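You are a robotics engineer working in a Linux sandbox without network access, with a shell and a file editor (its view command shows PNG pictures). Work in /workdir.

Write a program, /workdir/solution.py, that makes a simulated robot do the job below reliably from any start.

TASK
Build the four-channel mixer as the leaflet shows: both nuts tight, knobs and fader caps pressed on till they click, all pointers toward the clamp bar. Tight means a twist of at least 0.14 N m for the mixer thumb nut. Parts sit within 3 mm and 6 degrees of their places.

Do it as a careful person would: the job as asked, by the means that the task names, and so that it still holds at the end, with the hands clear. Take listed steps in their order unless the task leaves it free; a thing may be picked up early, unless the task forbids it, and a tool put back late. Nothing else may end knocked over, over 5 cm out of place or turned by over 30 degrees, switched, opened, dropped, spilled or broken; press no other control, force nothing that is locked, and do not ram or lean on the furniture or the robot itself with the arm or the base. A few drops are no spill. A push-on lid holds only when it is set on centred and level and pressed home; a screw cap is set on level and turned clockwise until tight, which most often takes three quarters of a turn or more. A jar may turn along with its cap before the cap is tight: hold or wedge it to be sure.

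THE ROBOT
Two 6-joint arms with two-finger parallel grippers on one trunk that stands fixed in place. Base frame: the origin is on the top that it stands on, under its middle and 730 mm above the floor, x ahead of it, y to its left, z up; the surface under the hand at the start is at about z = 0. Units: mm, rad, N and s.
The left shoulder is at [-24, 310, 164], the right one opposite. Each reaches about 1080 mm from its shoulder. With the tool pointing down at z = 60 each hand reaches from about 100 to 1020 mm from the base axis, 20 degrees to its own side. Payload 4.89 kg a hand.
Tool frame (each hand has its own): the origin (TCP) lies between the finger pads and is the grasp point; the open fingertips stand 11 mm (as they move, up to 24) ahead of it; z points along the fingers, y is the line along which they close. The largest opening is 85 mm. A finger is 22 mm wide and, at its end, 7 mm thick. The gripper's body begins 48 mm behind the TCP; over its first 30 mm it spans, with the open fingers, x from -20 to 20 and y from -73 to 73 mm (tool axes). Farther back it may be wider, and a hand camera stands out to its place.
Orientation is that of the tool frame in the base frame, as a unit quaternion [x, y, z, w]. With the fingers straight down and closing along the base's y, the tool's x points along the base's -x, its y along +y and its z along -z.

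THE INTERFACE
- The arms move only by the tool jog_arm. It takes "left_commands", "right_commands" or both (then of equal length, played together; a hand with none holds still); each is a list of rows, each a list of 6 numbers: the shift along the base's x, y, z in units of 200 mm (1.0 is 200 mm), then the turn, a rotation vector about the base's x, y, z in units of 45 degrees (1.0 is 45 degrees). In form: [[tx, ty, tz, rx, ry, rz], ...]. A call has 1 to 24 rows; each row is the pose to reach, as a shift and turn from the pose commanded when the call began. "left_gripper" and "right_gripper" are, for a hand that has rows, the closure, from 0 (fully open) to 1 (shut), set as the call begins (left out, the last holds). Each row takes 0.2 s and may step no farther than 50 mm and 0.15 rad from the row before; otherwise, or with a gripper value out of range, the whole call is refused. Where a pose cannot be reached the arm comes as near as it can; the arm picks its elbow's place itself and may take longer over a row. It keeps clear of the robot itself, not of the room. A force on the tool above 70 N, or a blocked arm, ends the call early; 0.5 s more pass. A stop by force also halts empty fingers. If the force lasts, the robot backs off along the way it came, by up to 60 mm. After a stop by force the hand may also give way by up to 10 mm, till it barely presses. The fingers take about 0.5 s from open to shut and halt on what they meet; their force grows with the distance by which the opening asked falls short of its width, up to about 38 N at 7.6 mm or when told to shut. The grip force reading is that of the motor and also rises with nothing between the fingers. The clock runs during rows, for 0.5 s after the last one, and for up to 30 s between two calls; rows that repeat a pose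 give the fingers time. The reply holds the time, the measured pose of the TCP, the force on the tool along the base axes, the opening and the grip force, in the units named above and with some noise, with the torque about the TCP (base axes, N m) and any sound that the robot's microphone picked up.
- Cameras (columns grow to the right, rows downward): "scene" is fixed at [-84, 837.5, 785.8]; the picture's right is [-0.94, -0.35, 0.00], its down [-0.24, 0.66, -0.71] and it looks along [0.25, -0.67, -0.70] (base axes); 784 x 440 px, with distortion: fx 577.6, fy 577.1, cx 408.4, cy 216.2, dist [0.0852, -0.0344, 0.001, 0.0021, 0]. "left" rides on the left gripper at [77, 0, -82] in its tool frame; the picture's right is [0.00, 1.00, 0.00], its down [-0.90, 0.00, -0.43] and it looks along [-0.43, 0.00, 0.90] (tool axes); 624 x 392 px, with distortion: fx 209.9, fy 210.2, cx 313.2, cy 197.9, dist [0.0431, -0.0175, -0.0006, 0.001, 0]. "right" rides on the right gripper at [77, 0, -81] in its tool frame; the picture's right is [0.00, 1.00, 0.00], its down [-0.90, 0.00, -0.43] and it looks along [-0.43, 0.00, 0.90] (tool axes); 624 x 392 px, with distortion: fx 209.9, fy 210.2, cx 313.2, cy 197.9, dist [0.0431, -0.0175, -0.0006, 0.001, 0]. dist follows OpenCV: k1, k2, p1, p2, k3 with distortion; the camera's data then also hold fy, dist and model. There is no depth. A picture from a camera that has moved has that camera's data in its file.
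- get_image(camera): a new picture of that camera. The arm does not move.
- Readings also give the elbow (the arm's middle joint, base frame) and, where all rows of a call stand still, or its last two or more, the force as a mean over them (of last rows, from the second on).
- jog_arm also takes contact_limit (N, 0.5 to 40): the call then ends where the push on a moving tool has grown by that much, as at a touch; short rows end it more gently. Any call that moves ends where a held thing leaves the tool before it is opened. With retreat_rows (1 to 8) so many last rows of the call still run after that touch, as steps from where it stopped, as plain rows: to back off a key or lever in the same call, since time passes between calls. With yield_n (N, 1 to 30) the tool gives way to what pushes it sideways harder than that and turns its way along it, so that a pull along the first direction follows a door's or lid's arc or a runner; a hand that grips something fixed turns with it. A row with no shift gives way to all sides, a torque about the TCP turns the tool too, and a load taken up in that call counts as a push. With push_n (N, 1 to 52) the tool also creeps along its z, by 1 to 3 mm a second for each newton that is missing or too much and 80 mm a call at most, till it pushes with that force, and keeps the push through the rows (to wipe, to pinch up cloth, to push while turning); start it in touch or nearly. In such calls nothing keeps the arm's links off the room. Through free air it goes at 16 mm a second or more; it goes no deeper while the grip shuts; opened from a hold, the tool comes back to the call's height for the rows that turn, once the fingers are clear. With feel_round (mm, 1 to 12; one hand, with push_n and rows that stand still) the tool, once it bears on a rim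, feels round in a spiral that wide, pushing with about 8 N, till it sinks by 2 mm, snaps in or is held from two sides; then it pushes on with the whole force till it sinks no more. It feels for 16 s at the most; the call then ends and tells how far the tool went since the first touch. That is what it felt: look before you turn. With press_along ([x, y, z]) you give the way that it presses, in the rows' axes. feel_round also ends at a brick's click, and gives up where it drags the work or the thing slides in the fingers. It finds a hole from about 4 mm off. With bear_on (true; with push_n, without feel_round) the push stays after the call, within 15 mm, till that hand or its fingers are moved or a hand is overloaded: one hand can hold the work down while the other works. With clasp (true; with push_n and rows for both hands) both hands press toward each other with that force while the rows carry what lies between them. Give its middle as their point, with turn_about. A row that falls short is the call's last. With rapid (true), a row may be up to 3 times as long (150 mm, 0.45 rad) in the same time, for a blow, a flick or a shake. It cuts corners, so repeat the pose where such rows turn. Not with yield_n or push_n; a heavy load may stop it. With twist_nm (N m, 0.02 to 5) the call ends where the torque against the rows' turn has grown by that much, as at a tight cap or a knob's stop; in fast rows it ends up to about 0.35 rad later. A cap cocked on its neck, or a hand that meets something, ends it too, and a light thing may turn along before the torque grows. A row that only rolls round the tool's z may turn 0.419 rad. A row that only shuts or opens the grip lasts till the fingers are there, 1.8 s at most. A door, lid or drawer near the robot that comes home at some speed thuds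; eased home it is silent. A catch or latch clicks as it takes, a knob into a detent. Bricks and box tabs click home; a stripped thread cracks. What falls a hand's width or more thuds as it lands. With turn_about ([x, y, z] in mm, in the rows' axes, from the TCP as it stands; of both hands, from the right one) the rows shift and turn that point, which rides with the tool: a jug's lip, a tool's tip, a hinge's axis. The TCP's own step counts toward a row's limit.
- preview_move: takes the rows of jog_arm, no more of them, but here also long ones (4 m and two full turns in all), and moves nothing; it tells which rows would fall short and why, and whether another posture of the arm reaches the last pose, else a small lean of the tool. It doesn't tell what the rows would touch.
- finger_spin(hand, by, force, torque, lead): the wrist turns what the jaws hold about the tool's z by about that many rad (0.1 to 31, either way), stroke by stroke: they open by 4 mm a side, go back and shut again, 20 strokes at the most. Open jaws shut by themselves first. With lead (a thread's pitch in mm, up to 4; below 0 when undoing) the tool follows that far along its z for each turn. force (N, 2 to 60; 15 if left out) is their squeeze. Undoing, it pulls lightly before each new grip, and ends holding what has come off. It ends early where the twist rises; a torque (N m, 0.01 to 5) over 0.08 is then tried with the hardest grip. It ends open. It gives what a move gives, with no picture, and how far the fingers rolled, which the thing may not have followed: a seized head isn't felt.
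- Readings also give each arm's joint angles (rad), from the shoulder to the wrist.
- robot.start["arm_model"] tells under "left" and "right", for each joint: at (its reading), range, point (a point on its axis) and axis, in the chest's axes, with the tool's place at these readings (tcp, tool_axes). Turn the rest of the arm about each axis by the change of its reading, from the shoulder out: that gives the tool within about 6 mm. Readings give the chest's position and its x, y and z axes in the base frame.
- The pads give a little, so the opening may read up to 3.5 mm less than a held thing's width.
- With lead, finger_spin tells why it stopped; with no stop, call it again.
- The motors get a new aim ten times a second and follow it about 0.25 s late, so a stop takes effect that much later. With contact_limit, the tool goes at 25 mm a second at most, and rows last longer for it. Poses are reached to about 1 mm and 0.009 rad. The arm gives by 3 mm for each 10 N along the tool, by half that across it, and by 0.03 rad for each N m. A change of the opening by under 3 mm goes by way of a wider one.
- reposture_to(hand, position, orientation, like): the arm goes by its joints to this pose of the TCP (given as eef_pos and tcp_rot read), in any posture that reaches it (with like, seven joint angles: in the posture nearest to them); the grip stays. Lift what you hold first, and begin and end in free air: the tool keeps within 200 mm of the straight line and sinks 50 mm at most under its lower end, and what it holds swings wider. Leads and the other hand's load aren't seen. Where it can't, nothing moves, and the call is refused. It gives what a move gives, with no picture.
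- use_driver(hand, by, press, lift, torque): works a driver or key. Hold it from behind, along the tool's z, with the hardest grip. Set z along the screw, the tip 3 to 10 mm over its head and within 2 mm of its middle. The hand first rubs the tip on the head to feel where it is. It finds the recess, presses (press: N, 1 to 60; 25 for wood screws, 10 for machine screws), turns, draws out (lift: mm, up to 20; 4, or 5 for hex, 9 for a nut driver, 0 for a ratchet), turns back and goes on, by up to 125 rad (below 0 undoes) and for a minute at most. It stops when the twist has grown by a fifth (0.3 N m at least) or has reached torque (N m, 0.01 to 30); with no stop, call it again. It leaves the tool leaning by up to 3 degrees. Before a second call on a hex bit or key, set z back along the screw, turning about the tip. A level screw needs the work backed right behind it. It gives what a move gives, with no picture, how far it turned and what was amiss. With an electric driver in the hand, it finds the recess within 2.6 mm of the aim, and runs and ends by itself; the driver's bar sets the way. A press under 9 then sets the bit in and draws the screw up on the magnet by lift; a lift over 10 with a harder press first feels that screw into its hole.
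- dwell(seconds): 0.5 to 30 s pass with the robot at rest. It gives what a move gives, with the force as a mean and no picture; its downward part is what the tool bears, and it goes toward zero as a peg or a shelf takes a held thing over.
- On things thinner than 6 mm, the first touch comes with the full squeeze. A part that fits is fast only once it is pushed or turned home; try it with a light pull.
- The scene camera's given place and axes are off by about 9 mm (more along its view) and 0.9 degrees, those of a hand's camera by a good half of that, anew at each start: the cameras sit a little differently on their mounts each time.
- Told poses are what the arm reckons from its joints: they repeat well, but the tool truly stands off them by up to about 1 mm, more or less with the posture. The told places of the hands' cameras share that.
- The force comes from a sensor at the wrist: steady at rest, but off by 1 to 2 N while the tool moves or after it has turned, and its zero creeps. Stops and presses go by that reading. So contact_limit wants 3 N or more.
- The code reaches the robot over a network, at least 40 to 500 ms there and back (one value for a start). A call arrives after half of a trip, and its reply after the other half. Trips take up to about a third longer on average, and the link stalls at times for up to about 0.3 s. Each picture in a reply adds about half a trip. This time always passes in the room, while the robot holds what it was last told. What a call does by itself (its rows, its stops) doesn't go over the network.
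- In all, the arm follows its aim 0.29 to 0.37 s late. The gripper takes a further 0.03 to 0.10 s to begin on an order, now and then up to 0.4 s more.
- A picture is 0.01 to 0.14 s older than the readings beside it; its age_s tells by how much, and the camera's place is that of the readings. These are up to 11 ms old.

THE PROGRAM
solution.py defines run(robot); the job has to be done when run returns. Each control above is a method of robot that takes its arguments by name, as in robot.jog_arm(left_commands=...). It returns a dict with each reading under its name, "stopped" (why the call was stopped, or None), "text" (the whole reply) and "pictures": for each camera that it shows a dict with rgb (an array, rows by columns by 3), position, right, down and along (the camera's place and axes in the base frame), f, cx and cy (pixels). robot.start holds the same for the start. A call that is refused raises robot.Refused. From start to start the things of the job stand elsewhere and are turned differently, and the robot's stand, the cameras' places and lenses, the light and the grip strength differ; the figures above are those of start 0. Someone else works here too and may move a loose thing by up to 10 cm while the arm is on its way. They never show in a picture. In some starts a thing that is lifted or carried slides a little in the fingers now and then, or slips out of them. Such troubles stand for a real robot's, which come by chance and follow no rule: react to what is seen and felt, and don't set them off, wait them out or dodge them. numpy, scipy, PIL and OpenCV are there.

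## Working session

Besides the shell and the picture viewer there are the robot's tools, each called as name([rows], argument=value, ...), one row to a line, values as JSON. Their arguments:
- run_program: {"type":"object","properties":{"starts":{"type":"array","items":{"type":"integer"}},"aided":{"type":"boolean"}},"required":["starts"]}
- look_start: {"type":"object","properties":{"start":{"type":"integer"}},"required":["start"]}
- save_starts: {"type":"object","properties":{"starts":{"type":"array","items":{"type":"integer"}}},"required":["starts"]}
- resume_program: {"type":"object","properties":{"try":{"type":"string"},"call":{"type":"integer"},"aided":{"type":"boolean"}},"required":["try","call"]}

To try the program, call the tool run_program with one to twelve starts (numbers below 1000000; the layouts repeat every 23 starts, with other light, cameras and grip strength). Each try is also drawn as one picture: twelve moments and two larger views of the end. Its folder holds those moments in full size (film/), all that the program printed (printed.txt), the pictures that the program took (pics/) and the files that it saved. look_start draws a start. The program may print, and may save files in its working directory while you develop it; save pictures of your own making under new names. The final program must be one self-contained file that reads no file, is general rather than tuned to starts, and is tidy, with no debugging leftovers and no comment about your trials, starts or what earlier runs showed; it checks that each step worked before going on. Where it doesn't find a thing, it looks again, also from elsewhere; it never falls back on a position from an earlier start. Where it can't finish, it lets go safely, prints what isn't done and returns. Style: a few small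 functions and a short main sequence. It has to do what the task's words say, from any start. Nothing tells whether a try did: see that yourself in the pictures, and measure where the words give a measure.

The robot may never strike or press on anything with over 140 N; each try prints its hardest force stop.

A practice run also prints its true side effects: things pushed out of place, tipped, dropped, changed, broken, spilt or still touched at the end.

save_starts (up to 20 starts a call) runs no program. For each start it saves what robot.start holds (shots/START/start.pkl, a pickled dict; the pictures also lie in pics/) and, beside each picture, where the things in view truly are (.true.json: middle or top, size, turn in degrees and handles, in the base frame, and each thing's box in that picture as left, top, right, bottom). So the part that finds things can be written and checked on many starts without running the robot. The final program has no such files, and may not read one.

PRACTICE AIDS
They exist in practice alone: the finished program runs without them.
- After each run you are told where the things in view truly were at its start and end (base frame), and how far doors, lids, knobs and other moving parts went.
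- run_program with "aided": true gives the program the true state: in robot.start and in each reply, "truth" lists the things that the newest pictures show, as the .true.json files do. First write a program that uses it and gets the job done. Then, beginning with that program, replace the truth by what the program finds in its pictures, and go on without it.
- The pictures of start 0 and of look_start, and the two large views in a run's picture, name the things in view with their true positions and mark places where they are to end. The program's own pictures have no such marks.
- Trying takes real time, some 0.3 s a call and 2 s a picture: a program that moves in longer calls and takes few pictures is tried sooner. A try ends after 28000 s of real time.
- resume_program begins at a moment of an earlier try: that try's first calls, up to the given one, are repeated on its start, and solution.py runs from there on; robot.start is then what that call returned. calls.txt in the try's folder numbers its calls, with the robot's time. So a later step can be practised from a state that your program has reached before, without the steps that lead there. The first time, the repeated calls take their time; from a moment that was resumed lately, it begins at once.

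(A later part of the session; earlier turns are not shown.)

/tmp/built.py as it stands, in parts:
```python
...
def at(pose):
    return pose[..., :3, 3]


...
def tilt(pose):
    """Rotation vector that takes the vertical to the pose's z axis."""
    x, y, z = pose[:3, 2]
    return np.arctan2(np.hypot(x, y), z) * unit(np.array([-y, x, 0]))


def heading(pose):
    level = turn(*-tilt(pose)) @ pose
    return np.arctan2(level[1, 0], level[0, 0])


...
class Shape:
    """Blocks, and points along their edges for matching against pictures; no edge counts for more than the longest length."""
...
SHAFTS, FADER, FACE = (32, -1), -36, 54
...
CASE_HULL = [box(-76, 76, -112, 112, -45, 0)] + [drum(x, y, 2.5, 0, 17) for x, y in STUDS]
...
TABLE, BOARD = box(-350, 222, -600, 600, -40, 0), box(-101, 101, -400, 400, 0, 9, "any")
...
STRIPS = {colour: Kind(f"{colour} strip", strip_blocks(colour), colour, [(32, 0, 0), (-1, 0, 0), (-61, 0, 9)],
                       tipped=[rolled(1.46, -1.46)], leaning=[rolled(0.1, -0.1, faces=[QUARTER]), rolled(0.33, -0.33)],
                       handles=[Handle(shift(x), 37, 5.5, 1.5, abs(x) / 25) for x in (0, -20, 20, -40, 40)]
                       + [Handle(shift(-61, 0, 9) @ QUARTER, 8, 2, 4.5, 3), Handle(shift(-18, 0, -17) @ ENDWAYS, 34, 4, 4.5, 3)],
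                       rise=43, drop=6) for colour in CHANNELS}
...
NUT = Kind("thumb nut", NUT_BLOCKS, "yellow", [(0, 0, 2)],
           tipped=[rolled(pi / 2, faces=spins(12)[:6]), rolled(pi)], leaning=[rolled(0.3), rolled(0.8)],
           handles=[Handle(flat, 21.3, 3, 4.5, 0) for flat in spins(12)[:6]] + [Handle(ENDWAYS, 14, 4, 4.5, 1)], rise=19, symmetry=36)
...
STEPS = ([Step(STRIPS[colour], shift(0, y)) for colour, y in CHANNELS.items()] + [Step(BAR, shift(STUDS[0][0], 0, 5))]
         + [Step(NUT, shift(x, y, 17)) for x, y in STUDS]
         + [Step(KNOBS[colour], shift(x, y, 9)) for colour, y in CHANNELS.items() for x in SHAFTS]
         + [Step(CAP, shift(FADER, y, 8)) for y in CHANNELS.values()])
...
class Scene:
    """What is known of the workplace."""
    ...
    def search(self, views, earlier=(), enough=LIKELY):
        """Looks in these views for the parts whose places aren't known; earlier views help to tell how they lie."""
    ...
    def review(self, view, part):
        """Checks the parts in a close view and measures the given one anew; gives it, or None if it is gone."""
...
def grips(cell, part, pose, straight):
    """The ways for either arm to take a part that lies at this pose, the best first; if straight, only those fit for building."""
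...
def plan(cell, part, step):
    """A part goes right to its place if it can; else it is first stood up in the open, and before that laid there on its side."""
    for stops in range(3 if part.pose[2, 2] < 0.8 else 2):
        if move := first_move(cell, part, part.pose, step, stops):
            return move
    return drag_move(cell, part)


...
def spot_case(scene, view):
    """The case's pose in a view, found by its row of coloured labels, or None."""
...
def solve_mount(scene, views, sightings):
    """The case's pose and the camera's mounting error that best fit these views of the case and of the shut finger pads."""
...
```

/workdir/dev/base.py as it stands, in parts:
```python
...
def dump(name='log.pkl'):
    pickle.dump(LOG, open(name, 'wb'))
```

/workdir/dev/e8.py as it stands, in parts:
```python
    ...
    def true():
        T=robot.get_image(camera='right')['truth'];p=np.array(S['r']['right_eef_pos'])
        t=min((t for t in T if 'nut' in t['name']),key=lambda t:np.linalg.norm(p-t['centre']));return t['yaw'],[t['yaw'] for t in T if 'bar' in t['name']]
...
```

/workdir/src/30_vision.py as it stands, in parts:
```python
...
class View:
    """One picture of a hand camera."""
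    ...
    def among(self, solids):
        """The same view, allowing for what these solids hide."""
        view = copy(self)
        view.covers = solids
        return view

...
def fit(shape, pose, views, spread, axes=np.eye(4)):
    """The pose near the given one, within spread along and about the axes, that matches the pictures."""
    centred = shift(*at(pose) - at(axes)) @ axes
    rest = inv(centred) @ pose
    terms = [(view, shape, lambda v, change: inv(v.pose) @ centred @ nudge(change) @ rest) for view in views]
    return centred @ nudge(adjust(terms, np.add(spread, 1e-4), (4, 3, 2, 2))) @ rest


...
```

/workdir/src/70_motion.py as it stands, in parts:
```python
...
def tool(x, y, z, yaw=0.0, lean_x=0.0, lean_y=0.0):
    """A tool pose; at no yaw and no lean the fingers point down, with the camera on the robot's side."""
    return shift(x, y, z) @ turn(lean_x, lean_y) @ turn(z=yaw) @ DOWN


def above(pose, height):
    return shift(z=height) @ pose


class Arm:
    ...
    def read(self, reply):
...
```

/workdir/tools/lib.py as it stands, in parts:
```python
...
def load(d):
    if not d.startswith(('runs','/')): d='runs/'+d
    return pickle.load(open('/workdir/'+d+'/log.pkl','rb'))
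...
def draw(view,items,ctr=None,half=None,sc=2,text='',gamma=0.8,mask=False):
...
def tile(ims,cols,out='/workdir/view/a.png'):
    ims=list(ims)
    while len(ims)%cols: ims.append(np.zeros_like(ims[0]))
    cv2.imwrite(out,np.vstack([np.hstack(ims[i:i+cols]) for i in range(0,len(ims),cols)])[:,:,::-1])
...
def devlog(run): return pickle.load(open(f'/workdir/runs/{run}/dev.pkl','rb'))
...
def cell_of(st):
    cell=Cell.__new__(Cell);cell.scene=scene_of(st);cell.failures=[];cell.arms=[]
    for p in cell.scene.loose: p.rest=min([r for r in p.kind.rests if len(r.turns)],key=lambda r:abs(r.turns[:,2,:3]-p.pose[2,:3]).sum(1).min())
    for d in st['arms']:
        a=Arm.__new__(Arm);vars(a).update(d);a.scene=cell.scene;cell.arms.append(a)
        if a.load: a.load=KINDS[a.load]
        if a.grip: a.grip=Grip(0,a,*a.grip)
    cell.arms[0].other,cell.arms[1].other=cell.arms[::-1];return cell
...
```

View /workdir/runs/029_start2030/film.png

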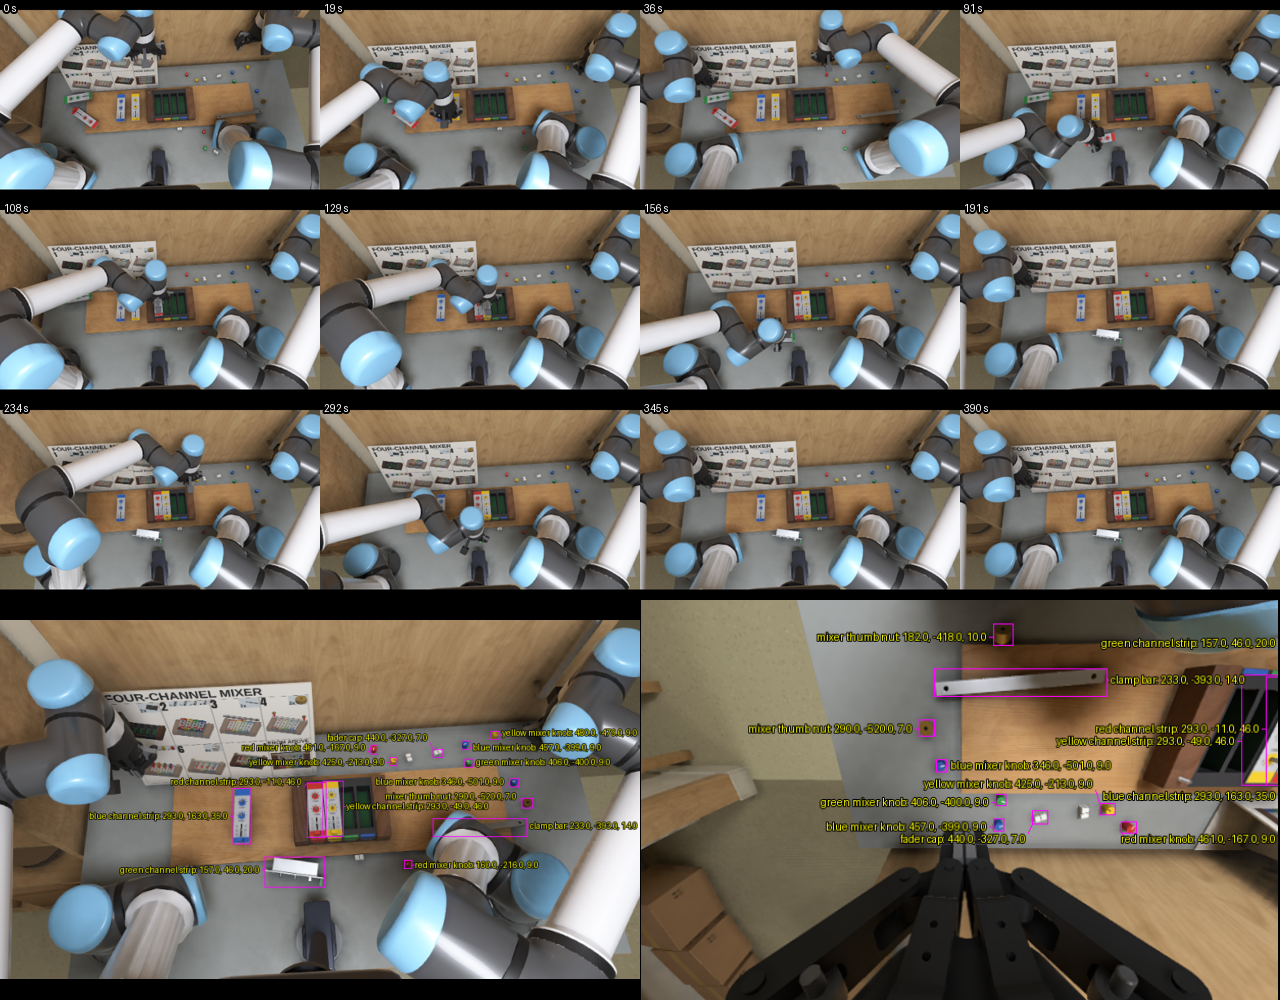

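View /workdir/runs/029_start1018/film.png

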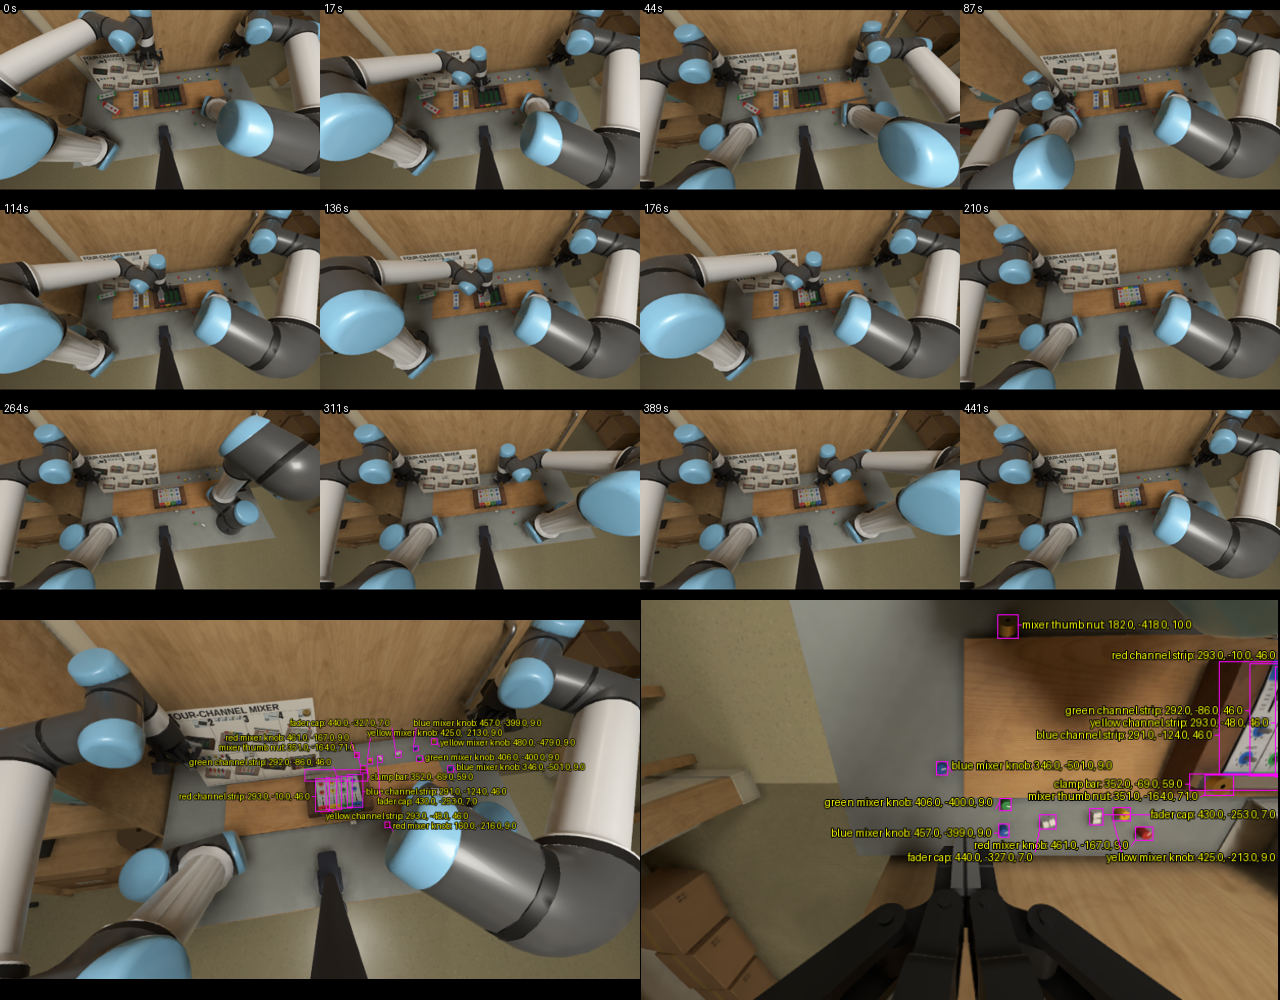

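```bash
cd /workdir; cat tools/lib.py; ls tools; for r in 029_start2030 029_start1018; do python - <<EOF
import glob,json
for f in sorted(glob.glob('runs/$r/pics/*.json')):
    c=json.load(open(f)); print(f.split('/')[-1][:-5],[round(x) for x in c['position']],end='; ')
print()
EOF
done
```

```text
import os;os.environ['OMP_NUM_THREADS']=os.environ['OPENBLAS_NUM_THREADS']='1'
import sys,glob,pickle,time,re
import numpy as np,cv2
np.set_printoptions(precision=2,suppress=True,linewidth=200)
_src=''.join(open(f).read() for f in sorted(glob.glob('/workdir/src/*.py')))
open('/tmp/built.py','w').write(_src);cv2.setNumThreads(1)
exec(compile(_src,'/tmp/built.py','exec'))
def load(d):
    if not d.startswith(('runs','/')): d='runs/'+d
    return pickle.load(open('/workdir/'+d+'/log.pkl','rb'))
def toolpose(r,side):
    p=shift(*r[side+'_eef_pos']);p[:3,:3]=Rotation.from_quat(r[side+'_tcp_rot']).as_matrix();return p
def told(p):
    T=shift(*p['position']);T[:3,:3]=Rotation.from_matrix(np.c_[p['right'],p['down'],p['along']]).as_matrix();return T
try: NOM=pickle.load(open('/tmp/nom.pkl','rb'))
except Exception:
    NOM={}
    for side in ('left','right'):
        A=np.array([inv(toolpose(r,side))@told(r['pictures'][side]) for r in (pickle.load(open(f'/workdir/shots/{k}/start.pkl','rb')) for k in range(40))])
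        print(side,at(A).mean(0),at(A).std(0),np.degrees(rotvec(A)).mean(0),np.degrees(rotvec(A)).std(0));NOM[side]=nudge(np.r_[at(A).mean(0),rotvec(A).mean(0)])
    pickle.dump(NOM,open('/tmp/nom.pkl','wb'))
def mkview(l,mount=np.eye(4)):
    v=View(l[2]['pictures'][l[1]],l[1],mount,l[3][l[1]+'_finger_gap']);v.raw=l[2]['pictures'][l[1]]['rgb'];v.side=l[1];v.tag=l[0];v.truth=l[2].get('truth',[]);return v
def draw(view,items,ctr=None,half=None,sc=2,text='',gamma=0.8,mask=False):
    raw=getattr(view,'raw',None)
    if raw is None: raw=np.uint8(view.rgb)
    if ctr is None: c=np.array([311.5,195.5]);hw=np.array([312,196])
    else: c=view.pixels(apply(inv(view.pose),np.array([ctr],float)))[0];hw=np.array([half,half])
    M=np.array([[-sc,0,(c[0]+hw[0])*sc],[0,-sc,(c[1]+hw[1])*sc]]);size=tuple(int(k) for k in 2*hw*sc)
    im=cv2.warpAffine(raw,M,size,flags=cv2.INTER_CUBIC);im=(255*(im/255)**gamma).astype('u1')
    if mask: im[cv2.Canny(np.uint8(cv2.warpAffine(view.free,M,size)*255),50,100)>0]=(255,0,255)
    for shape,pose in items:
        m=view.match(shape,inv(view.pose)@pose,2)
        if not m: continue
        for q,s,o in zip((m.found-m.offset[:,None]*m.across)@M[:,:2].T+M[:,2],m.strength,m.offset):
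            cv2.circle(im,(int(round(q[0])),int(round(q[1]))),1 if sc>1.5 else 0,(0,255,255) if s>0.3 and abs(o)<1 else (255,0,255),-1)
    cv2.putText(im,text,(3,12),0,0.42,(0,0,0),3);cv2.putText(im,text,(3,12),0,0.42,(255,255,0),1)
    return im
def tile(ims,cols,out='/workdir/view/a.png'):
    ims=list(ims)
    while len(ims)%cols: ims.append(np.zeros_like(ims[0]))
    cv2.imwrite(out,np.vstack([np.hstack(ims[i:i+cols]) for i in range(0,len(ims),cols)])[:,:,::-1])
CY={s:32 for s in range(23)};CY.update({5:-18,16:-18,6:-68,14:-68,21:-68,8:-118,9:82})
def calib(s,L,side,shape=None,pads=None):
    CASE=shape or Shape(CASE_FRAME+list(SLOTS.values()),3)
    V=[mkview(l) for l in L if l[0]=='cal' and l[1]==side];P=shift(293,CY[s%23],54)
    T=[(v,CASE,lambda v,c:inv(v.told@nudge(c[6:]))@P@nudge(c)) for v in V]
    c=adjust(T,[3,3,.01,.0001,.0001,.001,1,1,1,.001,.001,.001],(14,12,10,8,5))
    c=adjust(T,[9,9,.01,.001,.001,.1,4,4,8,.01,.01,.01],(5,3,2,2,2),c)
    if pads:
        for v in V: v.free[:]=1
        c=adjust(T+[(v,pads,lambda v,c:inv(v.told@nudge(c[6:]))@v.tool) for v in V],[9,9,.01,.001,.001,.1,4,4,8,.01,.01,.01],(3,2,2),c)
    for v in V: v.correct(nudge(c[6:]))
    return P@nudge(c),nudge(c[6:]),V,c
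def ortho(v,P,x0,x1,y0,y1,z,s):
    Y,X=np.meshgrid(np.arange(y1,y0,-s),np.arange(x1,x0,-s));uv=v.pixels(apply(inv(v.pose)@P,np.stack([X,Y,0*X+z],-1)))
    return cv2.remap(v.raw,np.float32(uv),None,cv2.INTER_CUBIC)
SURV={int(d.split('start')[1])%23:d for d in sorted(glob.glob('runs/01[234]_start*',root_dir='/workdir'))}
def short(n): return n.replace(' mixer','').replace(' channel','').replace('mixer thumb ','').replace('fader ','').replace('clamp ','')
def wire(view,solids,im,sc=1,col=(255,0,255)):
    for P,bl in solids:
        for b in bl:
            for a,c,*_ in block_edges(b):
                pts=apply(inv(view.pose)@P,np.linspace(a,c,max(2,int(norm(a-c)/6))))
                ok=(pts[:,2]>5)&(np.hypot(pts[:,0],pts[:,1])<1.85*pts[:,2])
                for q in view.pixels(pts[ok]):
                    x,y=int(round((623-q[0])*sc)),int(round((391-q[1])*sc))
                    if 0<=x<im.shape[1] and 0<=y<im.shape[0]: im[y,x]=col
    return im
def truepose(t):
    n=t['name'];c=t['centre']
    if 'strip' in n: return shift(*c)@turn(z=radians(t['yaw']+90))@shift(z=8)
    if 'nut' in n: return shift(*c)@turn(z=radians(t['yaw']))
    return shift(*c)@turn(z=radians(t['yaw']+90))
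def blocks_of(n):
    if 'strip' in n: return strip_blocks(n.split()[0])
    if 'knob' in n: return knob_blocks(n.split()[0])
    return BAR_BLOCKS if 'bar' in n else NUT_BLOCKS if 'nut' in n else CAP_BLOCKS
PADS_=Shape([box(-8.7,8.7,s*0.5,s*6,-11.7,24.3,'any') for s in(-1,1)],1)

KINDS={s.kind.name:s.kind for s in STEPS}
def kindof(n): return KINDS[n.replace(' mixer','').replace(' channel','').replace('mixer ','')]
def compare(kind,P,truth):
    tr=[t for t in truth if 'tilt' in t and 'case' not in t['name'] and 'leaflet' not in t['name'] and 'board' not in t['name'] and kindof(t['name']) is kind]
    if not tr: return None
    c=at(P@shift(z=-8 if 'strip' in kind.name else 0));t=min(tr,key=lambda t:norm(c-t['centre']));e=c-t['centre']
    if norm(e)>18: return None
    per=360/len(kind.twins);dy=0 if t['tilt']>30 or kind is NUT else (np.degrees(heading(P))-t['yaw']-90+per/2)%per-per/2
    return np.r_[e,dy,np.degrees(np.arccos(P[2,2].clip(-1,1))),t['tilt']]

@lru_cache(None)
def devlog(run): return pickle.load(open(f'/workdir/runs/{run}/dev.pkl','rb'))
def pic(run,n):
    d=devlog(run)[0][n];side=d['side'];st=d['state'];a=st['arms'][side=='right']
    fs=sorted(glob.glob(f'/workdir/runs/{run}/pics/*.png'),key=lambda f:int(os.path.basename(f).split('_')[0]));ks=sorted(devlog(run)[0]);f=fs[ks.index(n)-len(ks)];assert side in f
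    raw=cv2.imread(f)[:,:,::-1].copy()
    P=devlog(run)[0];mount=P[max(P)]['state']['arms'][side=='right']['mount']
    v=View(dict(d['pic'],rgb=raw),side,mount,d['gap']);v.raw,v.truth,v.side,v.n,v.arm,v.state=raw,d['truth'],side,n,a,st;return v
def scene_of(st,run=None):
    sc=Scene();sc.case,sc.bench,sc.built=st['case'],st['bench'],list(STEPS[:st['built']])
    for name,pose,score,studied,vs in st['loose']:
        p=Part(KINDS[name],pose);p.score,p.studied,p.vs=score,studied,vs;sc.loose.append(p)
    return sc
def show(run,ns,cols=2,sc=1.25,over=True):
    ims=[]
    for n in ns:
        v=pic(run,n);s=scene_of(v.state);it=[(p.kind.shape,p.pose) for p in s.loose]
        if v.arm['load']: it.append((KINDS[v.arm['load']].shape,v.tool@v.arm['hold']))
        ims.append(draw(v,it if over else [],sc=sc,text=str(n)))
    tile(ims,cols)
def cell_of(st):
    cell=Cell.__new__(Cell);cell.scene=scene_of(st);cell.failures=[];cell.arms=[]
    for p in cell.scene.loose: p.rest=min([r for r in p.kind.rests if len(r.turns)],key=lambda r:abs(r.turns[:,2,:3]-p.pose[2,:3]).sum(1).min())
    for d in st['arms']:
        a=Arm.__new__(Arm);vars(a).update(d);a.scene=cell.scene;cell.arms.append(a)
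        if a.load: a.load=KINDS[a.load]
        if a.grip: a.grip=Grip(0,a,*a.grip)
    cell.arms[0].other,cell.arms[1].other=cell.arms[::-1];return cell
def why(arm,pose,gap,solids):
    poses=pose[None];near,far,hand,spare=arm.balls(poses,gap);links=np.concatenate([near[:,6:],far],1);tips=carried(poses,finger_points(gap));other=np.concatenate(arm.other.balls(arm.other.home[None],50)[:3],1)
    return dict(zip('tips joint hand links self other'.split(),np.round(np.ravel([room_around(tips,solids)-1.2,spare,room_around(hand,solids)-4,room_around(links,solids)-8,room_between(np.concatenate([hand,tips[:,1:40:5]],1),near)-28,room_between(np.concatenate([links,hand],1),other)-32])).astype(int).tolist()))
ba.py
cam.py
ed.py
ends.py
fake.py
fk.sh
inv.py
invr.py
knobs.py
lg.sh
lib.py
mc.py
mc2.py
mk.py
mont.py
ov.py
pl.py
place.py
recal.py
show.py
sl.py
truth.py
000_left [311, 22, 398]; 000_right [334, -382, 393]; 000_scene [-90, -11, 1112]; 005_left [243, 0, 321]; 008_left [318, -140, 253]; 010_left [215, -55, 252]; 013_left [340, -9, 252]; 015_left [251, -17, 202]; 018_left [136, 109, 289]; 020_left [266, 163, 299]; 022_left [279, 343, 294]; 026_right [319, 5, 251]; 028_right [218, -82, 251]; 031_right [342, -126, 251]; 033_right [252, -118, 201]; 036_right [353, -138, 271]; 038_right [137, -130, 288]; 040_right [236, -337, 288]; 043_right [354, -407, 271]; 045_right [267, -558, 283]; 049_left [318, 403, 155]; 057_left [124, 176, 130]; 063_left [126, 154, 169]; 070_left [216, -11, 197]; 076_left [216, -10, 195]; 079_left [216, 96, 178]; 086_left [217, -47, 197]; 092_left [215, -49, 194]; 095_left [340, 449, 164]; 102_left [137, 156, 149]; 108_left [152, 156, 169]; 116_left [323, -10, 252]; 119_right [136, -129, 288]; 123_left [136, 109, 288]; 127_right [353, -137, 272]; 130_left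 [266, 163, 299]; 134_right [236, -337, 288]; 137_left [279, 343, 294]; 141_right [354, -408, 271]; 143_right [268, -557, 283]; 146_left [67, 49, 180]; 149_left [279, -140, 235]; 151_left [226, -114, 252]; 153_left [66, 48, 180]; 157_right [183, -202, 276]; 159_right [352, -209, 271]; 163_left [184, 38, 276]; 165_left [314, 92, 287]; 168_right [284, -408, 275]; 170_right [353, -480, 271]; 174_left [326, 270, 285]; 177_right [316, -629, 275]; 180_left [226, 29, 252]; 183_left [66, 49, 181]; 186_right [183, -58, 275]; 189_right [353, -66, 271]; 192_left [184, 182, 276]; 194_left [314, 234, 286]; 197_right [284, -266, 276]; 199_right [352, -336, 270]; 203_left [326, 415, 285]; 206_right [316, -486, 275]; 209_left [66, 49, 181]; 213_right [260, -187, 255]; 215_right [432, -195, 272]; 218_left [260, 52, 256]; 220_left [391, 106, 265]; 224_right [360, -394, 255]; 226_right [431, -465, 271]; 229_left [405, 284, 272]; 232_left [66, 48, 181]; 
000_left [311, 26, 356]; 000_right [296, -420, 354]; 000_scene [-93, -10, 832]; 006_left [243, 0, 322]; 008_left [319, -144, 252]; 011_left [218, -57, 251]; 013_left [343, -12, 252]; 016_left [253, -21, 203]; 018_left [136, 110, 288]; 020_left [267, 162, 299]; 023_left [277, 342, 294]; 026_right [320, 4, 251]; 029_right [218, -81, 251]; 031_right [342, -128, 251]; 034_right [255, -118, 202]; 036_right [352, -138, 271]; 038_right [136, -130, 288]; 041_right [237, -338, 288]; 043_right [353, -407, 271]; 045_right [268, -558, 283]; 050_left [320, 400, 158]; 058_left [123, 177, 129]; 064_left [127, 154, 169]; 071_left [216, -10, 197]; 077_left [216, -10, 194]; 080_left [217, 97, 179]; 087_left [216, -48, 196]; 093_left [217, -48, 195]; 096_left [341, 449, 164]; 103_left [138, 157, 150]; 109_left [153, 156, 169]; 116_left [370, -86, 197]; 121_left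 [370, -88, 194]; 123_left [370, 162, 178]; 131_left [371, -125, 197]; 137_left [369, -124, 192]; 141_right [222, -242, 75]; 149_right [382, -475, 59]; 154_right [359, -404, 154]; 161_right [354, -144, 190]; 167_right [352, -145, 199]; 169_right [308, -613, 124]; 176_right [352, -350, 118]; 181_right [347, -333, 155]; 188_right [379, -235, 193]; 223_right [297, -111, 209]; 225_right [182, -496, 172]; 227_right [312, -419, 136]; 
```

```bash
cd /workdir && cat >> tools/lib.py <<'EOF'

import json
def rawview(run,n,mount=np.eye(4),gap=0):
    f=glob.glob(f'/workdir/runs/{run}/pics/{n:03d}_*.png')[0];side=f.split('_')[-1][:-4];raw=cv2.imread(f)[:,:,::-1].copy()
    v=View(dict(json.load(open(f[:-4]+'.json')),rgb=raw),side,mount[side] if isinstance(mount,dict) else mount,gap);v.raw,v.side,v.n=raw,side,n;return v
def picnums(run): return sorted(n for n in (int(os.path.basename(f).split('_')[0]) for f in glob.glob(f'/workdir/runs/{run}/pics/*.png')) if n)
def recal(run):
    f=f'/workdir/dev/cal_{run}.pkl'
    if not os.path.exists(f):
        M={};sc=Scene();V=[rawview(run,n) for n in picnums(run)[1:17]]
        for side in ('left','right'):
            W=[v for v in V if v.side==side][:4];case,M[side]=solve_mount(sc,W,[spot_case(sc,v) for v in W])
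        pickle.dump((case,M),open(f,'wb'))
    case,M=pickle.load(open(f,'rb'));sc=Scene();sc.case=case;sc.bench=above(case,-FACE);return sc,M
EOF
cat > /tmp/a.py <<'EOF'
exec(open('/workdir/tools/lib.py').read())
run='029_start2030';sc,M=recal(run)
ims=[]
for n in (108,116,119,123,146,149,151,163,180,192,218,220):
    v=rawview(run,n,M);ims.append(draw(v,[],ctr=(157,46,20) if n>108 else (200,156,20),half=110,sc=1.5,text=str(n)))
tile(ims,4)
EOF
python /tmp/a.py
```

```text
(no output)
```

View /workdir/view/a.png

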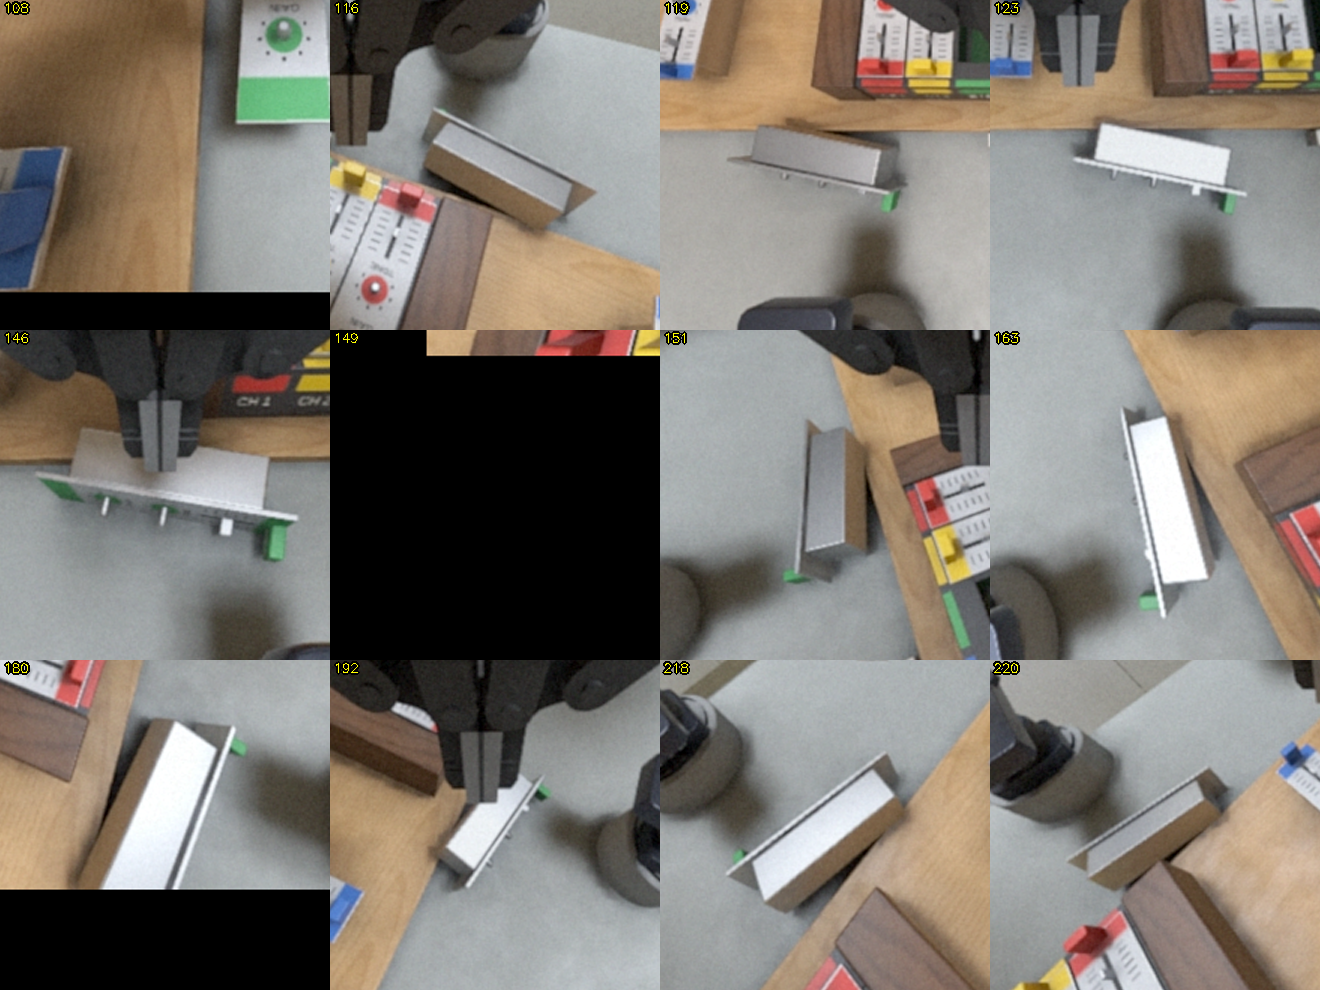

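```bash
cd /workdir && for f in runs/0{18,19,20,23,24,25}_*/log.txt; do grep -n "left the tool" $f | cut -d: -f1 | while read n; do echo "-- $f $(head -$n $f | grep '=== STEP' | tail -1)"; head -$n $f | grep -v '^   #' | tail -2 | sed 's/ F \[.*Tz [-0-9.]*//' | cut -c1-210; done; done
```

```text
-- runs/018_start0/log.txt === STEP 4 clamp bar call 93 t 171.8
111 202s r fetch n=2 [295.3 -291.8 72.6 y-144 t0] gap 6.4 
112 203s r find>go g=0.0 n=10 [296.5 -291.6 73.8 y-141 t1] gap 0.0 stopped in row 2 (right hand): the held thing left the tool; the commanded pose is now the measured one
-- runs/018_start16/log.txt === STEP 2 green strip call 66 t 124.9
103 206s l fetch n=2 [289.9 314.7 96.7 y-20 t0] gap 37.2 
104 209s l line_up>go n=24 [290.6 253.8 118.2 y-48 t0] gap 0.0 stopped in row 8 (left hand): the held thing left the tool; the commanded pose is now the measured one
-- runs/018_start21/log.txt === STEP 3 blue strip call 94 t 187.7
100 196s l fetch n=2 [292.6 163.4 97.1 y-2 t0] gap 36.9 
101 198s l line_up>go n=11 [304.5 47.3 139.9 y-1 t0] gap 0.0 stopped in row 5 (left hand): the held thing left the tool; the commanded pose is now the measured one
-- runs/019_start6/log.txt === STEP 1 yellow strip call 63 t 117.4
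69 128s l fetch n=2 [293.3 95.5 97.2 y-1 t0] gap 36.7 
70 130s l line_up>go n=9 [300.3 9.6 189.9 y-0 t0] gap 0.0 stopped in row 6 (left hand): the held thing left the tool; the commanded pose is now the measured one
-- runs/019_start6/log.txt === STEP 2 green strip call 87 t 158.3
104 192s l fetch n=2 [147.1 77.6 87.2 y-93 t0] gap 36.7 
105 196s l line_up>go n=16 [293.1 -87.5 141.6 y-180 t0] gap 0.0 stopped in row 16 (left hand): the held thing left the tool; the commanded pose is now the measured one
-- runs/019_start6/log.txt === STEP 2 green strip call 87 t 158.3
117 PIC left set_down
118 229s l set_down>go n=2 [143.4 16.0 86.0 y-4 t0] gap 0.0 stopped in row 1 (left hand): the held thing left the tool; the commanded pose is now the measured one
-- runs/019_start7/log.txt === STEP 5 thumb nut call 130 t 252.8
159 350s r screw_on g=31.0 n=16 [355.6 -61.9 88.2 y-164 t0] gap 30.9 
160 354s r screw_on g=19.0 n=16 [355.0 -63.1 88.7 y-26 t0] gap 22.1 stopped in row 14 (right hand): the held thing left the tool; the commanded pose is now the measured one
-- runs/020_start19/log.txt === STEP 5 thumb nut call 133 t 265.9
149 302s r screw_on g=31.0 n=16 [356.8 -64.2 92.3 y-165 t0] gap 31.6 head pan, tilt: [0.168, 1.19]
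150 305s r screw_on g=19.0 n=16 [353.8 -64.4 91.9 y68 t1] gap 21.3 head pan, tilt: [0.168, 1.19] | stopped in row 10 (right hand): the held thing left the tool; the commanded pose is now the measured one
-- runs/020_start6/log.txt === STEP 2 green strip call 76 t 138.3
93 171s l fetch n=2 [146.6 77.5 87.7 y-93 t0] gap 36.7 
94 174s l line_up>go n=16 [255.6 -43.7 192.2 y-157 t0] gap 0.0 stopped in row 10 (left hand): the held thing left the tool; the commanded pose is now the measured one
-- runs/020_start6/log.txt === STEP 16 fader cap call 516 t 1070.8
533 1098s r fetch n=2 [149.6 -83.7 65.4 y144 t0] gap 12.0 
534 1101s r line_up>go n=9 [257.0 -49.1 164.9 y180 t0] gap 0.0 stopped in row 8 (right hand): the held thing left the tool; the commanded pose is now the measured one
-- runs/023_start9/log.txt === STEP 2 green strip call 79 t 0
=== STEP 2 green strip call 79 t 0
80 169s l find>go g=0.0 n=3 [292.9 64.5 110.7 y-179 t0] gap 0.0 stopped in row 1 (left hand): the held thing left the tool; the commanded pose is now the measured one
-- runs/024_start4/log.txt === STEP 0 red strip call 39 t 53.2
57 120s r fetch n=2 [303.9 -237.2 97.3 y76 t0] gap 37.2 head pan, tilt: [0.379, 1.052]
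58 124s r line_up>go n=17 [293.5 82.8 183.4 y178 t0] gap 0.0 head pan, tilt: [0.379, 1.052] | stopped in row 15 (right hand): the held thing left the tool; the commanded pose is now the measured one
-- runs/025_start12/log.txt === STEP 6 thumb nut call 167 t 397.9
182 431s r screw_on>run_down g=31.0 n=16 [357.5 129.2 91.9 y129 t1] gap 30.8 
183 435s r screw_on>run_down g=19.0 n=16 [356.1 126.5 90.8 y-34 t1] gap 21.3 stopped in row 14 (right hand): the held thing left the tool; the commanded pose is now the measured one
-- runs/025_start13/log.txt === STEP 5 thumb nut call 120 t 224.3
149 314s r screw_on>run_down g=31.0 n=16 [350.0 -62.5 89.9 y-164 t0] gap 31.1 head pan, tilt: [-0.044, 1.155]
150 318s r screw_on>run_down g=19.0 n=16 [350.2 -63.8 89.9 y-33 t0] gap 21.7 head pan, tilt: [-0.044, 1.155] | stopped in row 14 (right hand): the held thing left the tool; the commanded pose is now the measure
-- runs/025_start15/log.txt === STEP 3 blue strip call 101 t 199.3
107 209s l fetch n=2 [315.2 258.9 97.2 y-3 t0] gap 36.7 
108 214s l line_up>go n=24 [303.0 91.9 176.2 y-107 t0] gap 0.0 stopped in row 16 (left hand): the held thing left the tool; the commanded pose is now the measured one
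-- runs/025_start15/log.txt === STEP 3 blue strip call 101 t 199.3
132 266s l fetch n=2 [302.1 260.3 96.8 y-119 t0] gap 37.2 
133 268s l line_up>go n=12 [299.9 70.9 171.6 y-164 t0] gap 0.0 stopped in row 8 (left hand): the held thing left the tool; the commanded pose is now the measured one
-- runs/025_start16/log.txt === STEP 2 green strip call 65 t 125.3
103 214s l fetch n=2 [136.2 125.0 87.1 y-82 t0] gap 36.9 
104 216s l line_up>go n=17 [146.3 114.0 156.7 y-77 t0] gap 0.0 heard: thud | stopped in row 6 (left hand): the held thing left the tool; the commanded pose is now the measured one
-- runs/025_start18/log.txt === STEP 2 green strip call 67 t 124.1
73 140s l fetch n=2 [250.3 430.1 94.2 y29 t30] gap 36.7 
74 144s l set_down>go n=24 [220.8 337.5 184.7 y-5 t19] gap 0.0 the left upper arm leant on something, up to 22 N | stopped in row 13 (left hand): the held thing left the tool; the commanded pose is now the meas
```

```bash
cd /workdir && cat > /tmp/a.py <<'EOF'
exec(open('/workdir/tools/lib.py').read())
run='029_start2030';sc,M=recal(run);sc.built=list(STEPS[:2])
G=STRIPS['green'];sc.missing=lambda: Counter([G])-Counter(p.kind for p in sc.loose)
views=[]
for n in [n for n in picnums(run) if 116<=n<=163]:
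    views=views[-9:]+[rawview(run,n,M)];sc.doubts=[];sc.search(views[-1:],views[:-1],0.45)
    print(n,[(at(p.pose).round(),round(p.score,2),round(np.degrees(norm(tilt(p.pose))))) for p in (sc.loose+sc.doubts)[:2]],bool(sc.loose));sc.loose=[]
EOF
python /tmp/a.py
```

```text
116 [(array([305., -76.,  88.]), np.float64(0.09), 0)] False
119 [(array([147.,  49.,  19.]), np.float64(0.36), 84), (array([210., -77.,  73.]), np.float64(0.14), 84)] False
123 [(array([272., -87.,  53.]), np.float64(0.38), 6), (array([146.,  48.,  19.]), np.float64(0.32), 84)] False
127 [(array([ 460., -368.,   34.]), np.float64(0.21), 0)] False
130 [(array([147.,  48.,  19.]), np.float64(0.34), 84), (array([291., -43.,  88.]), np.float64(0.1), 0)] False
134 [(array([147.,  48.,  19.]), np.float64(0.34), 84), (array([ 288., -114.,   79.]), np.float64(0.1), 92)] False
137 [] False
141 [(array([ 396., -344.,   28.]), np.float64(0.26), 84)] False
143 [(array([ 396., -377.,   28.]), np.float64(0.23), 84)] False
146 [] False
149 [] False
151 [(array([144.,  48.,  19.]), np.float64(0.22), 84)] False
153 [] False
157 [(array([269., -82.,  73.]), np.float64(0.13), 84)] False
159 [] False
163 [] False
```

```bash
cd /workdir && cat >> tools/lib.py <<'EOF'
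def rawcell(run,built=0):
    sc,M=recal(run);cell=cell_of(devlog('025_start16')[1][0]);cell.scene=sc;sc.built=list(STEPS[:built])
    for a in cell.arms:
        a.scene=sc;a.mount=M[a.side];a.home=a.aim=a.pose=tool(330,at(sc.bench)[1]+400*np.sign(a.foot[1]),250)
    return cell,M
def pp(p): return p and '%s %s y%.0f tilt %s (%.0f) s%.2f'%(p.kind.name,at(p.pose).round(1),np.degrees(heading(p.pose)),p.pose[:3,2].round(2),np.degrees(norm(tilt(p.pose))),p.score)
EOF
cat > /tmp/a.py <<'EOF'
exec(open('/workdir/tools/lib.py').read())
run='029_start1018';cell,M=rawcell(run);sc=cell.scene
V=[rawview(run,n,M) for n in (18,20,23,36,38,41,43,45)]
sc.bench = fit(Shape([BOARD], 6), sc.bench, [view.among([(sc.case, CASE_HULL)]) for view in V], [2, 2, 0, 0, 0, 0.005])
sc.search(V)
for p in sc.loose: print(pp(p))
print(at(sc.bench),heading(sc.bench))
sc.loose=[p for p in sc.loose if not p.kind.long and not (p.kind is NUT and at(p.pose)[0]>250)];sc.built=list(STEPS[:6])
nut=[p for p in sc.loose if p.kind is NUT][0];ims=[]
for n in (225,227):
    v=rawview(run,n,M);nut=sc.review(v,nut);print(n,pp(nut));ims+=[draw(v,it,ctr=at(nut.pose),half=35,sc=4,text=str(n),gamma=0.6) for it in ([],[(NUT.shape,nut.pose)])]
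tile(ims,4)
print('grips',len(grips(cell,nut,nut.pose,False)),'plan',plan(cell,nut,STEPS[6]))
pickle.dump((sc.bench,[(p.kind.name,p.pose) for p in sc.loose]),open('/workdir/dev/s1018.pkl','wb'))
import json
for t in json.load(open(glob.glob('/workdir/shots/6/pics/*right.true.json')[0]))['things'] if 0 else []: pass
EOF
python /tmp/a.py; grep -h -o '{[^{]*thumb nut[^}]*}' <(python -c "
import json,glob
for f in glob.glob('shots/6/pics/*.true.json'): print(json.dumps(json.load(open(f))))") | sort -u | head -3; grep -n -A22 "STEP 6" runs/020_start6/log.txt | sed 's/ F \[.*Tz [-0-9.]*//' | cut -c1-220
```

```text
blue strip [293.4 163.4  43. ] y-2 tilt [0. 0. 1.] (0) s0.67
blue knob [ 346.3 -500.5    8.5] y103 tilt [-0.  0.  1.] (0) s0.73
blue knob [ 457.1 -399.2    8.5] y114 tilt [-0.  0.  1.] (0) s0.70
green knob [ 405.7 -399.4    8.5] y71 tilt [0. 0. 1.] (0) s0.59
green strip [359.4 364.   40.8] y95 tilt [0.01 0.11 0.99] (6) s0.62
green knob [  83.7 -210.6    8.5] y129 tilt [-0.  0.  1.] (0) s0.68
red strip [255.6 324.1  44.1] y-129 tilt [ 0.   -0.01  1.  ] (1) s0.69
red knob [ 160.5 -215.     8.5] y133 tilt [-0.  0.  1.] (0) s0.73
red knob [ 461.3 -166.3    8.5] y157 tilt [-0. -0.  1.] (0) s0.70
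yellow knob [ 425.  -212.3    8.5] y-119 tilt [-0.  0.  1.] (0) s0.71
yellow knob [ 479.7 -478.1    8.5] y-111 tilt [-0.  0.  1.] (0) s0.60
yellow strip [293.2  95.4  43. ] y-1 tilt [-0.  0.  1.] (0) s0.64
thumb nut [ 290.5 -519.6    7. ] y-109 tilt [-0. -0.  1.] (0) s0.77
thumb nut [ 181.8 -417.6    9.9] y-120 tilt [-0.75 -0.04  0.66] (49) s0.55
clamp bar [ 233.1 -392.5   14. ] y4 tilt [ 0. -0.  1.] (0) s0.71
fader cap [ 182.3 -103.4    7. ] y95 tilt [-0. -0.  1.] (0) s0.64
fader cap [ 440.4 -326.6    7. ] y-67 tilt [-0. -0.  1.] (0) s0.58
fader cap [ 430.5 -252.2    7. ] y-170 tilt [-0. -0.  1.] (0) s0.62
fader cap [  65.9 -255.6    7. ] y51 tilt [-0.  0.  1.] (0) s0.53
[293.5  -67.43   0.  ] 0.0007083543474040117
225 thumb nut [ 182.4 -418.4   10.9] y-114 tilt [-0.76 -0.02  0.65] (49) s0.54
227 thumb nut [ 182.4 -418.2   10.4] y-117 tilt [-0.75 -0.02  0.67] (48) s0.57
grips 8 plan None
{"name": "mixer thumb nut", "centre": [182.0, -418.0, 10.0], "size": [22.0, 22.0, 14.0], "yaw": -98.0, "tilt": 48, "foot_top_z": [-5.0, 25.0], "box": [-8, -11, 14, 13]}
{"name": "mixer thumb nut", "centre": [182.0, -418.0, 10.0], "size": [22.0, 22.0, 14.0], "yaw": -98.0, "tilt": 48, "foot_top_z": [-5.0, 25.0], "box": [360, 0, 376, 19]}
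{"name": "mixer thumb nut", "centre": [182.0, -418.0, 10.0], "size": [22.0, 22.0, 14.0], "yaw": -98.0, "tilt": 48, "foot_top_z": [-5.0, 25.0]}
410:=== STEP 6 thumb nut call 254 t 548.4
411-255 552s r study>go g=0.0 n=5 [248.9 -341.0 81.2 y30 t26] gap 0.0 
412-256 PIC right study
413-   # admit thumb nut [182.5 -418.4 10.1 y-115 t48] s0.53 E(0.5 -0.4 0.1 y0.0 T46) 
414-   # review thumb nut [182.0 -418.7 9.4 y-112 t49] s0.46 E(-0.0 -0.7 -0.6 y0.0 T46) -> True missing [] 
415-257 556s r study>go g=0.0 n=9 [248.8 -338.1 91.4 y120 t26] gap 0.0 
416-258 PIC right study
417-   # admit thumb nut [182.6 -418.4 10.0 y-110 t48] s0.66 E(0.6 -0.4 0.0 y0.0 T46) 
418-   # review thumb nut [182.5 -418.4 10.1 y-115 t48] s0.53 E(0.5 -0.4 0.1 y0.0 T46) -> True missing [] 
419-   # plan thumb nut [182.6 -418.4 10.0 y-110 t48] s0.66 E(0.6 -0.4 0.0 y0.0 T46) right w21.3 o33.3 c3.9 [194.8 -427.7 32.1 y172 t47] -> [338.4 -275.9 19.9 y0 t90] (17s cpu)
420-259 580s r fetch>come_down>go g=33.3 n=22 [194.9 -427.4 68.3 y172 t46] gap 32.8 
421-260 PIC right fetch>come_down
422-   # admit thumb nut [182.6 -418.5 10.0 y-111 t47] s0.61 E(0.6 -0.5 -0.0 y0.0 T46) 
423-   # review thumb nut [182.6 -418.4 10.0 y-110 t48] s0.66 E(0.6 -0.4 0.0 y0.0 T46) -> True missing [] 
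424-261 582s r fetch>come_down n=1 [195.1 -427.8 53.8 y172 t47] gap 32.8 
425-262 584s r fetch contact_limit=8 n=2 [194.5 -427.6 31.8 y172 t47] gap 32.8 
426-263 585s r fetch g=0.0 n=1 [194.7 -427.8 32.2 y172 t47] gap 19.3 
427-264 586s r fetch n=2 [194.3 -427.3 67.9 y172 t47] gap 19.3 
428-   # fetch OK 
429-265 591s r set_down>go n=20 [338.2 -281.3 66.2 y-90 t0] gap 19.3 
430-266 PIC right set_down
431-   # measure_hold True [ 6.02  0.16 26.22] [ 0.   0.  -0.7] [338.2 -275.3 40.0 y1 t90] E(0.2 0.7 1.0 y0.0 T89) 
432-267 594s r set_down contact_limit=4 n=2 [338.4 -281.4 47.6 y-90 t0] gap 19.3 stopped in row 2 (right hand): the force on the tool changed by as much as was asked; the commanded pose now lies on the row's line, as far
```

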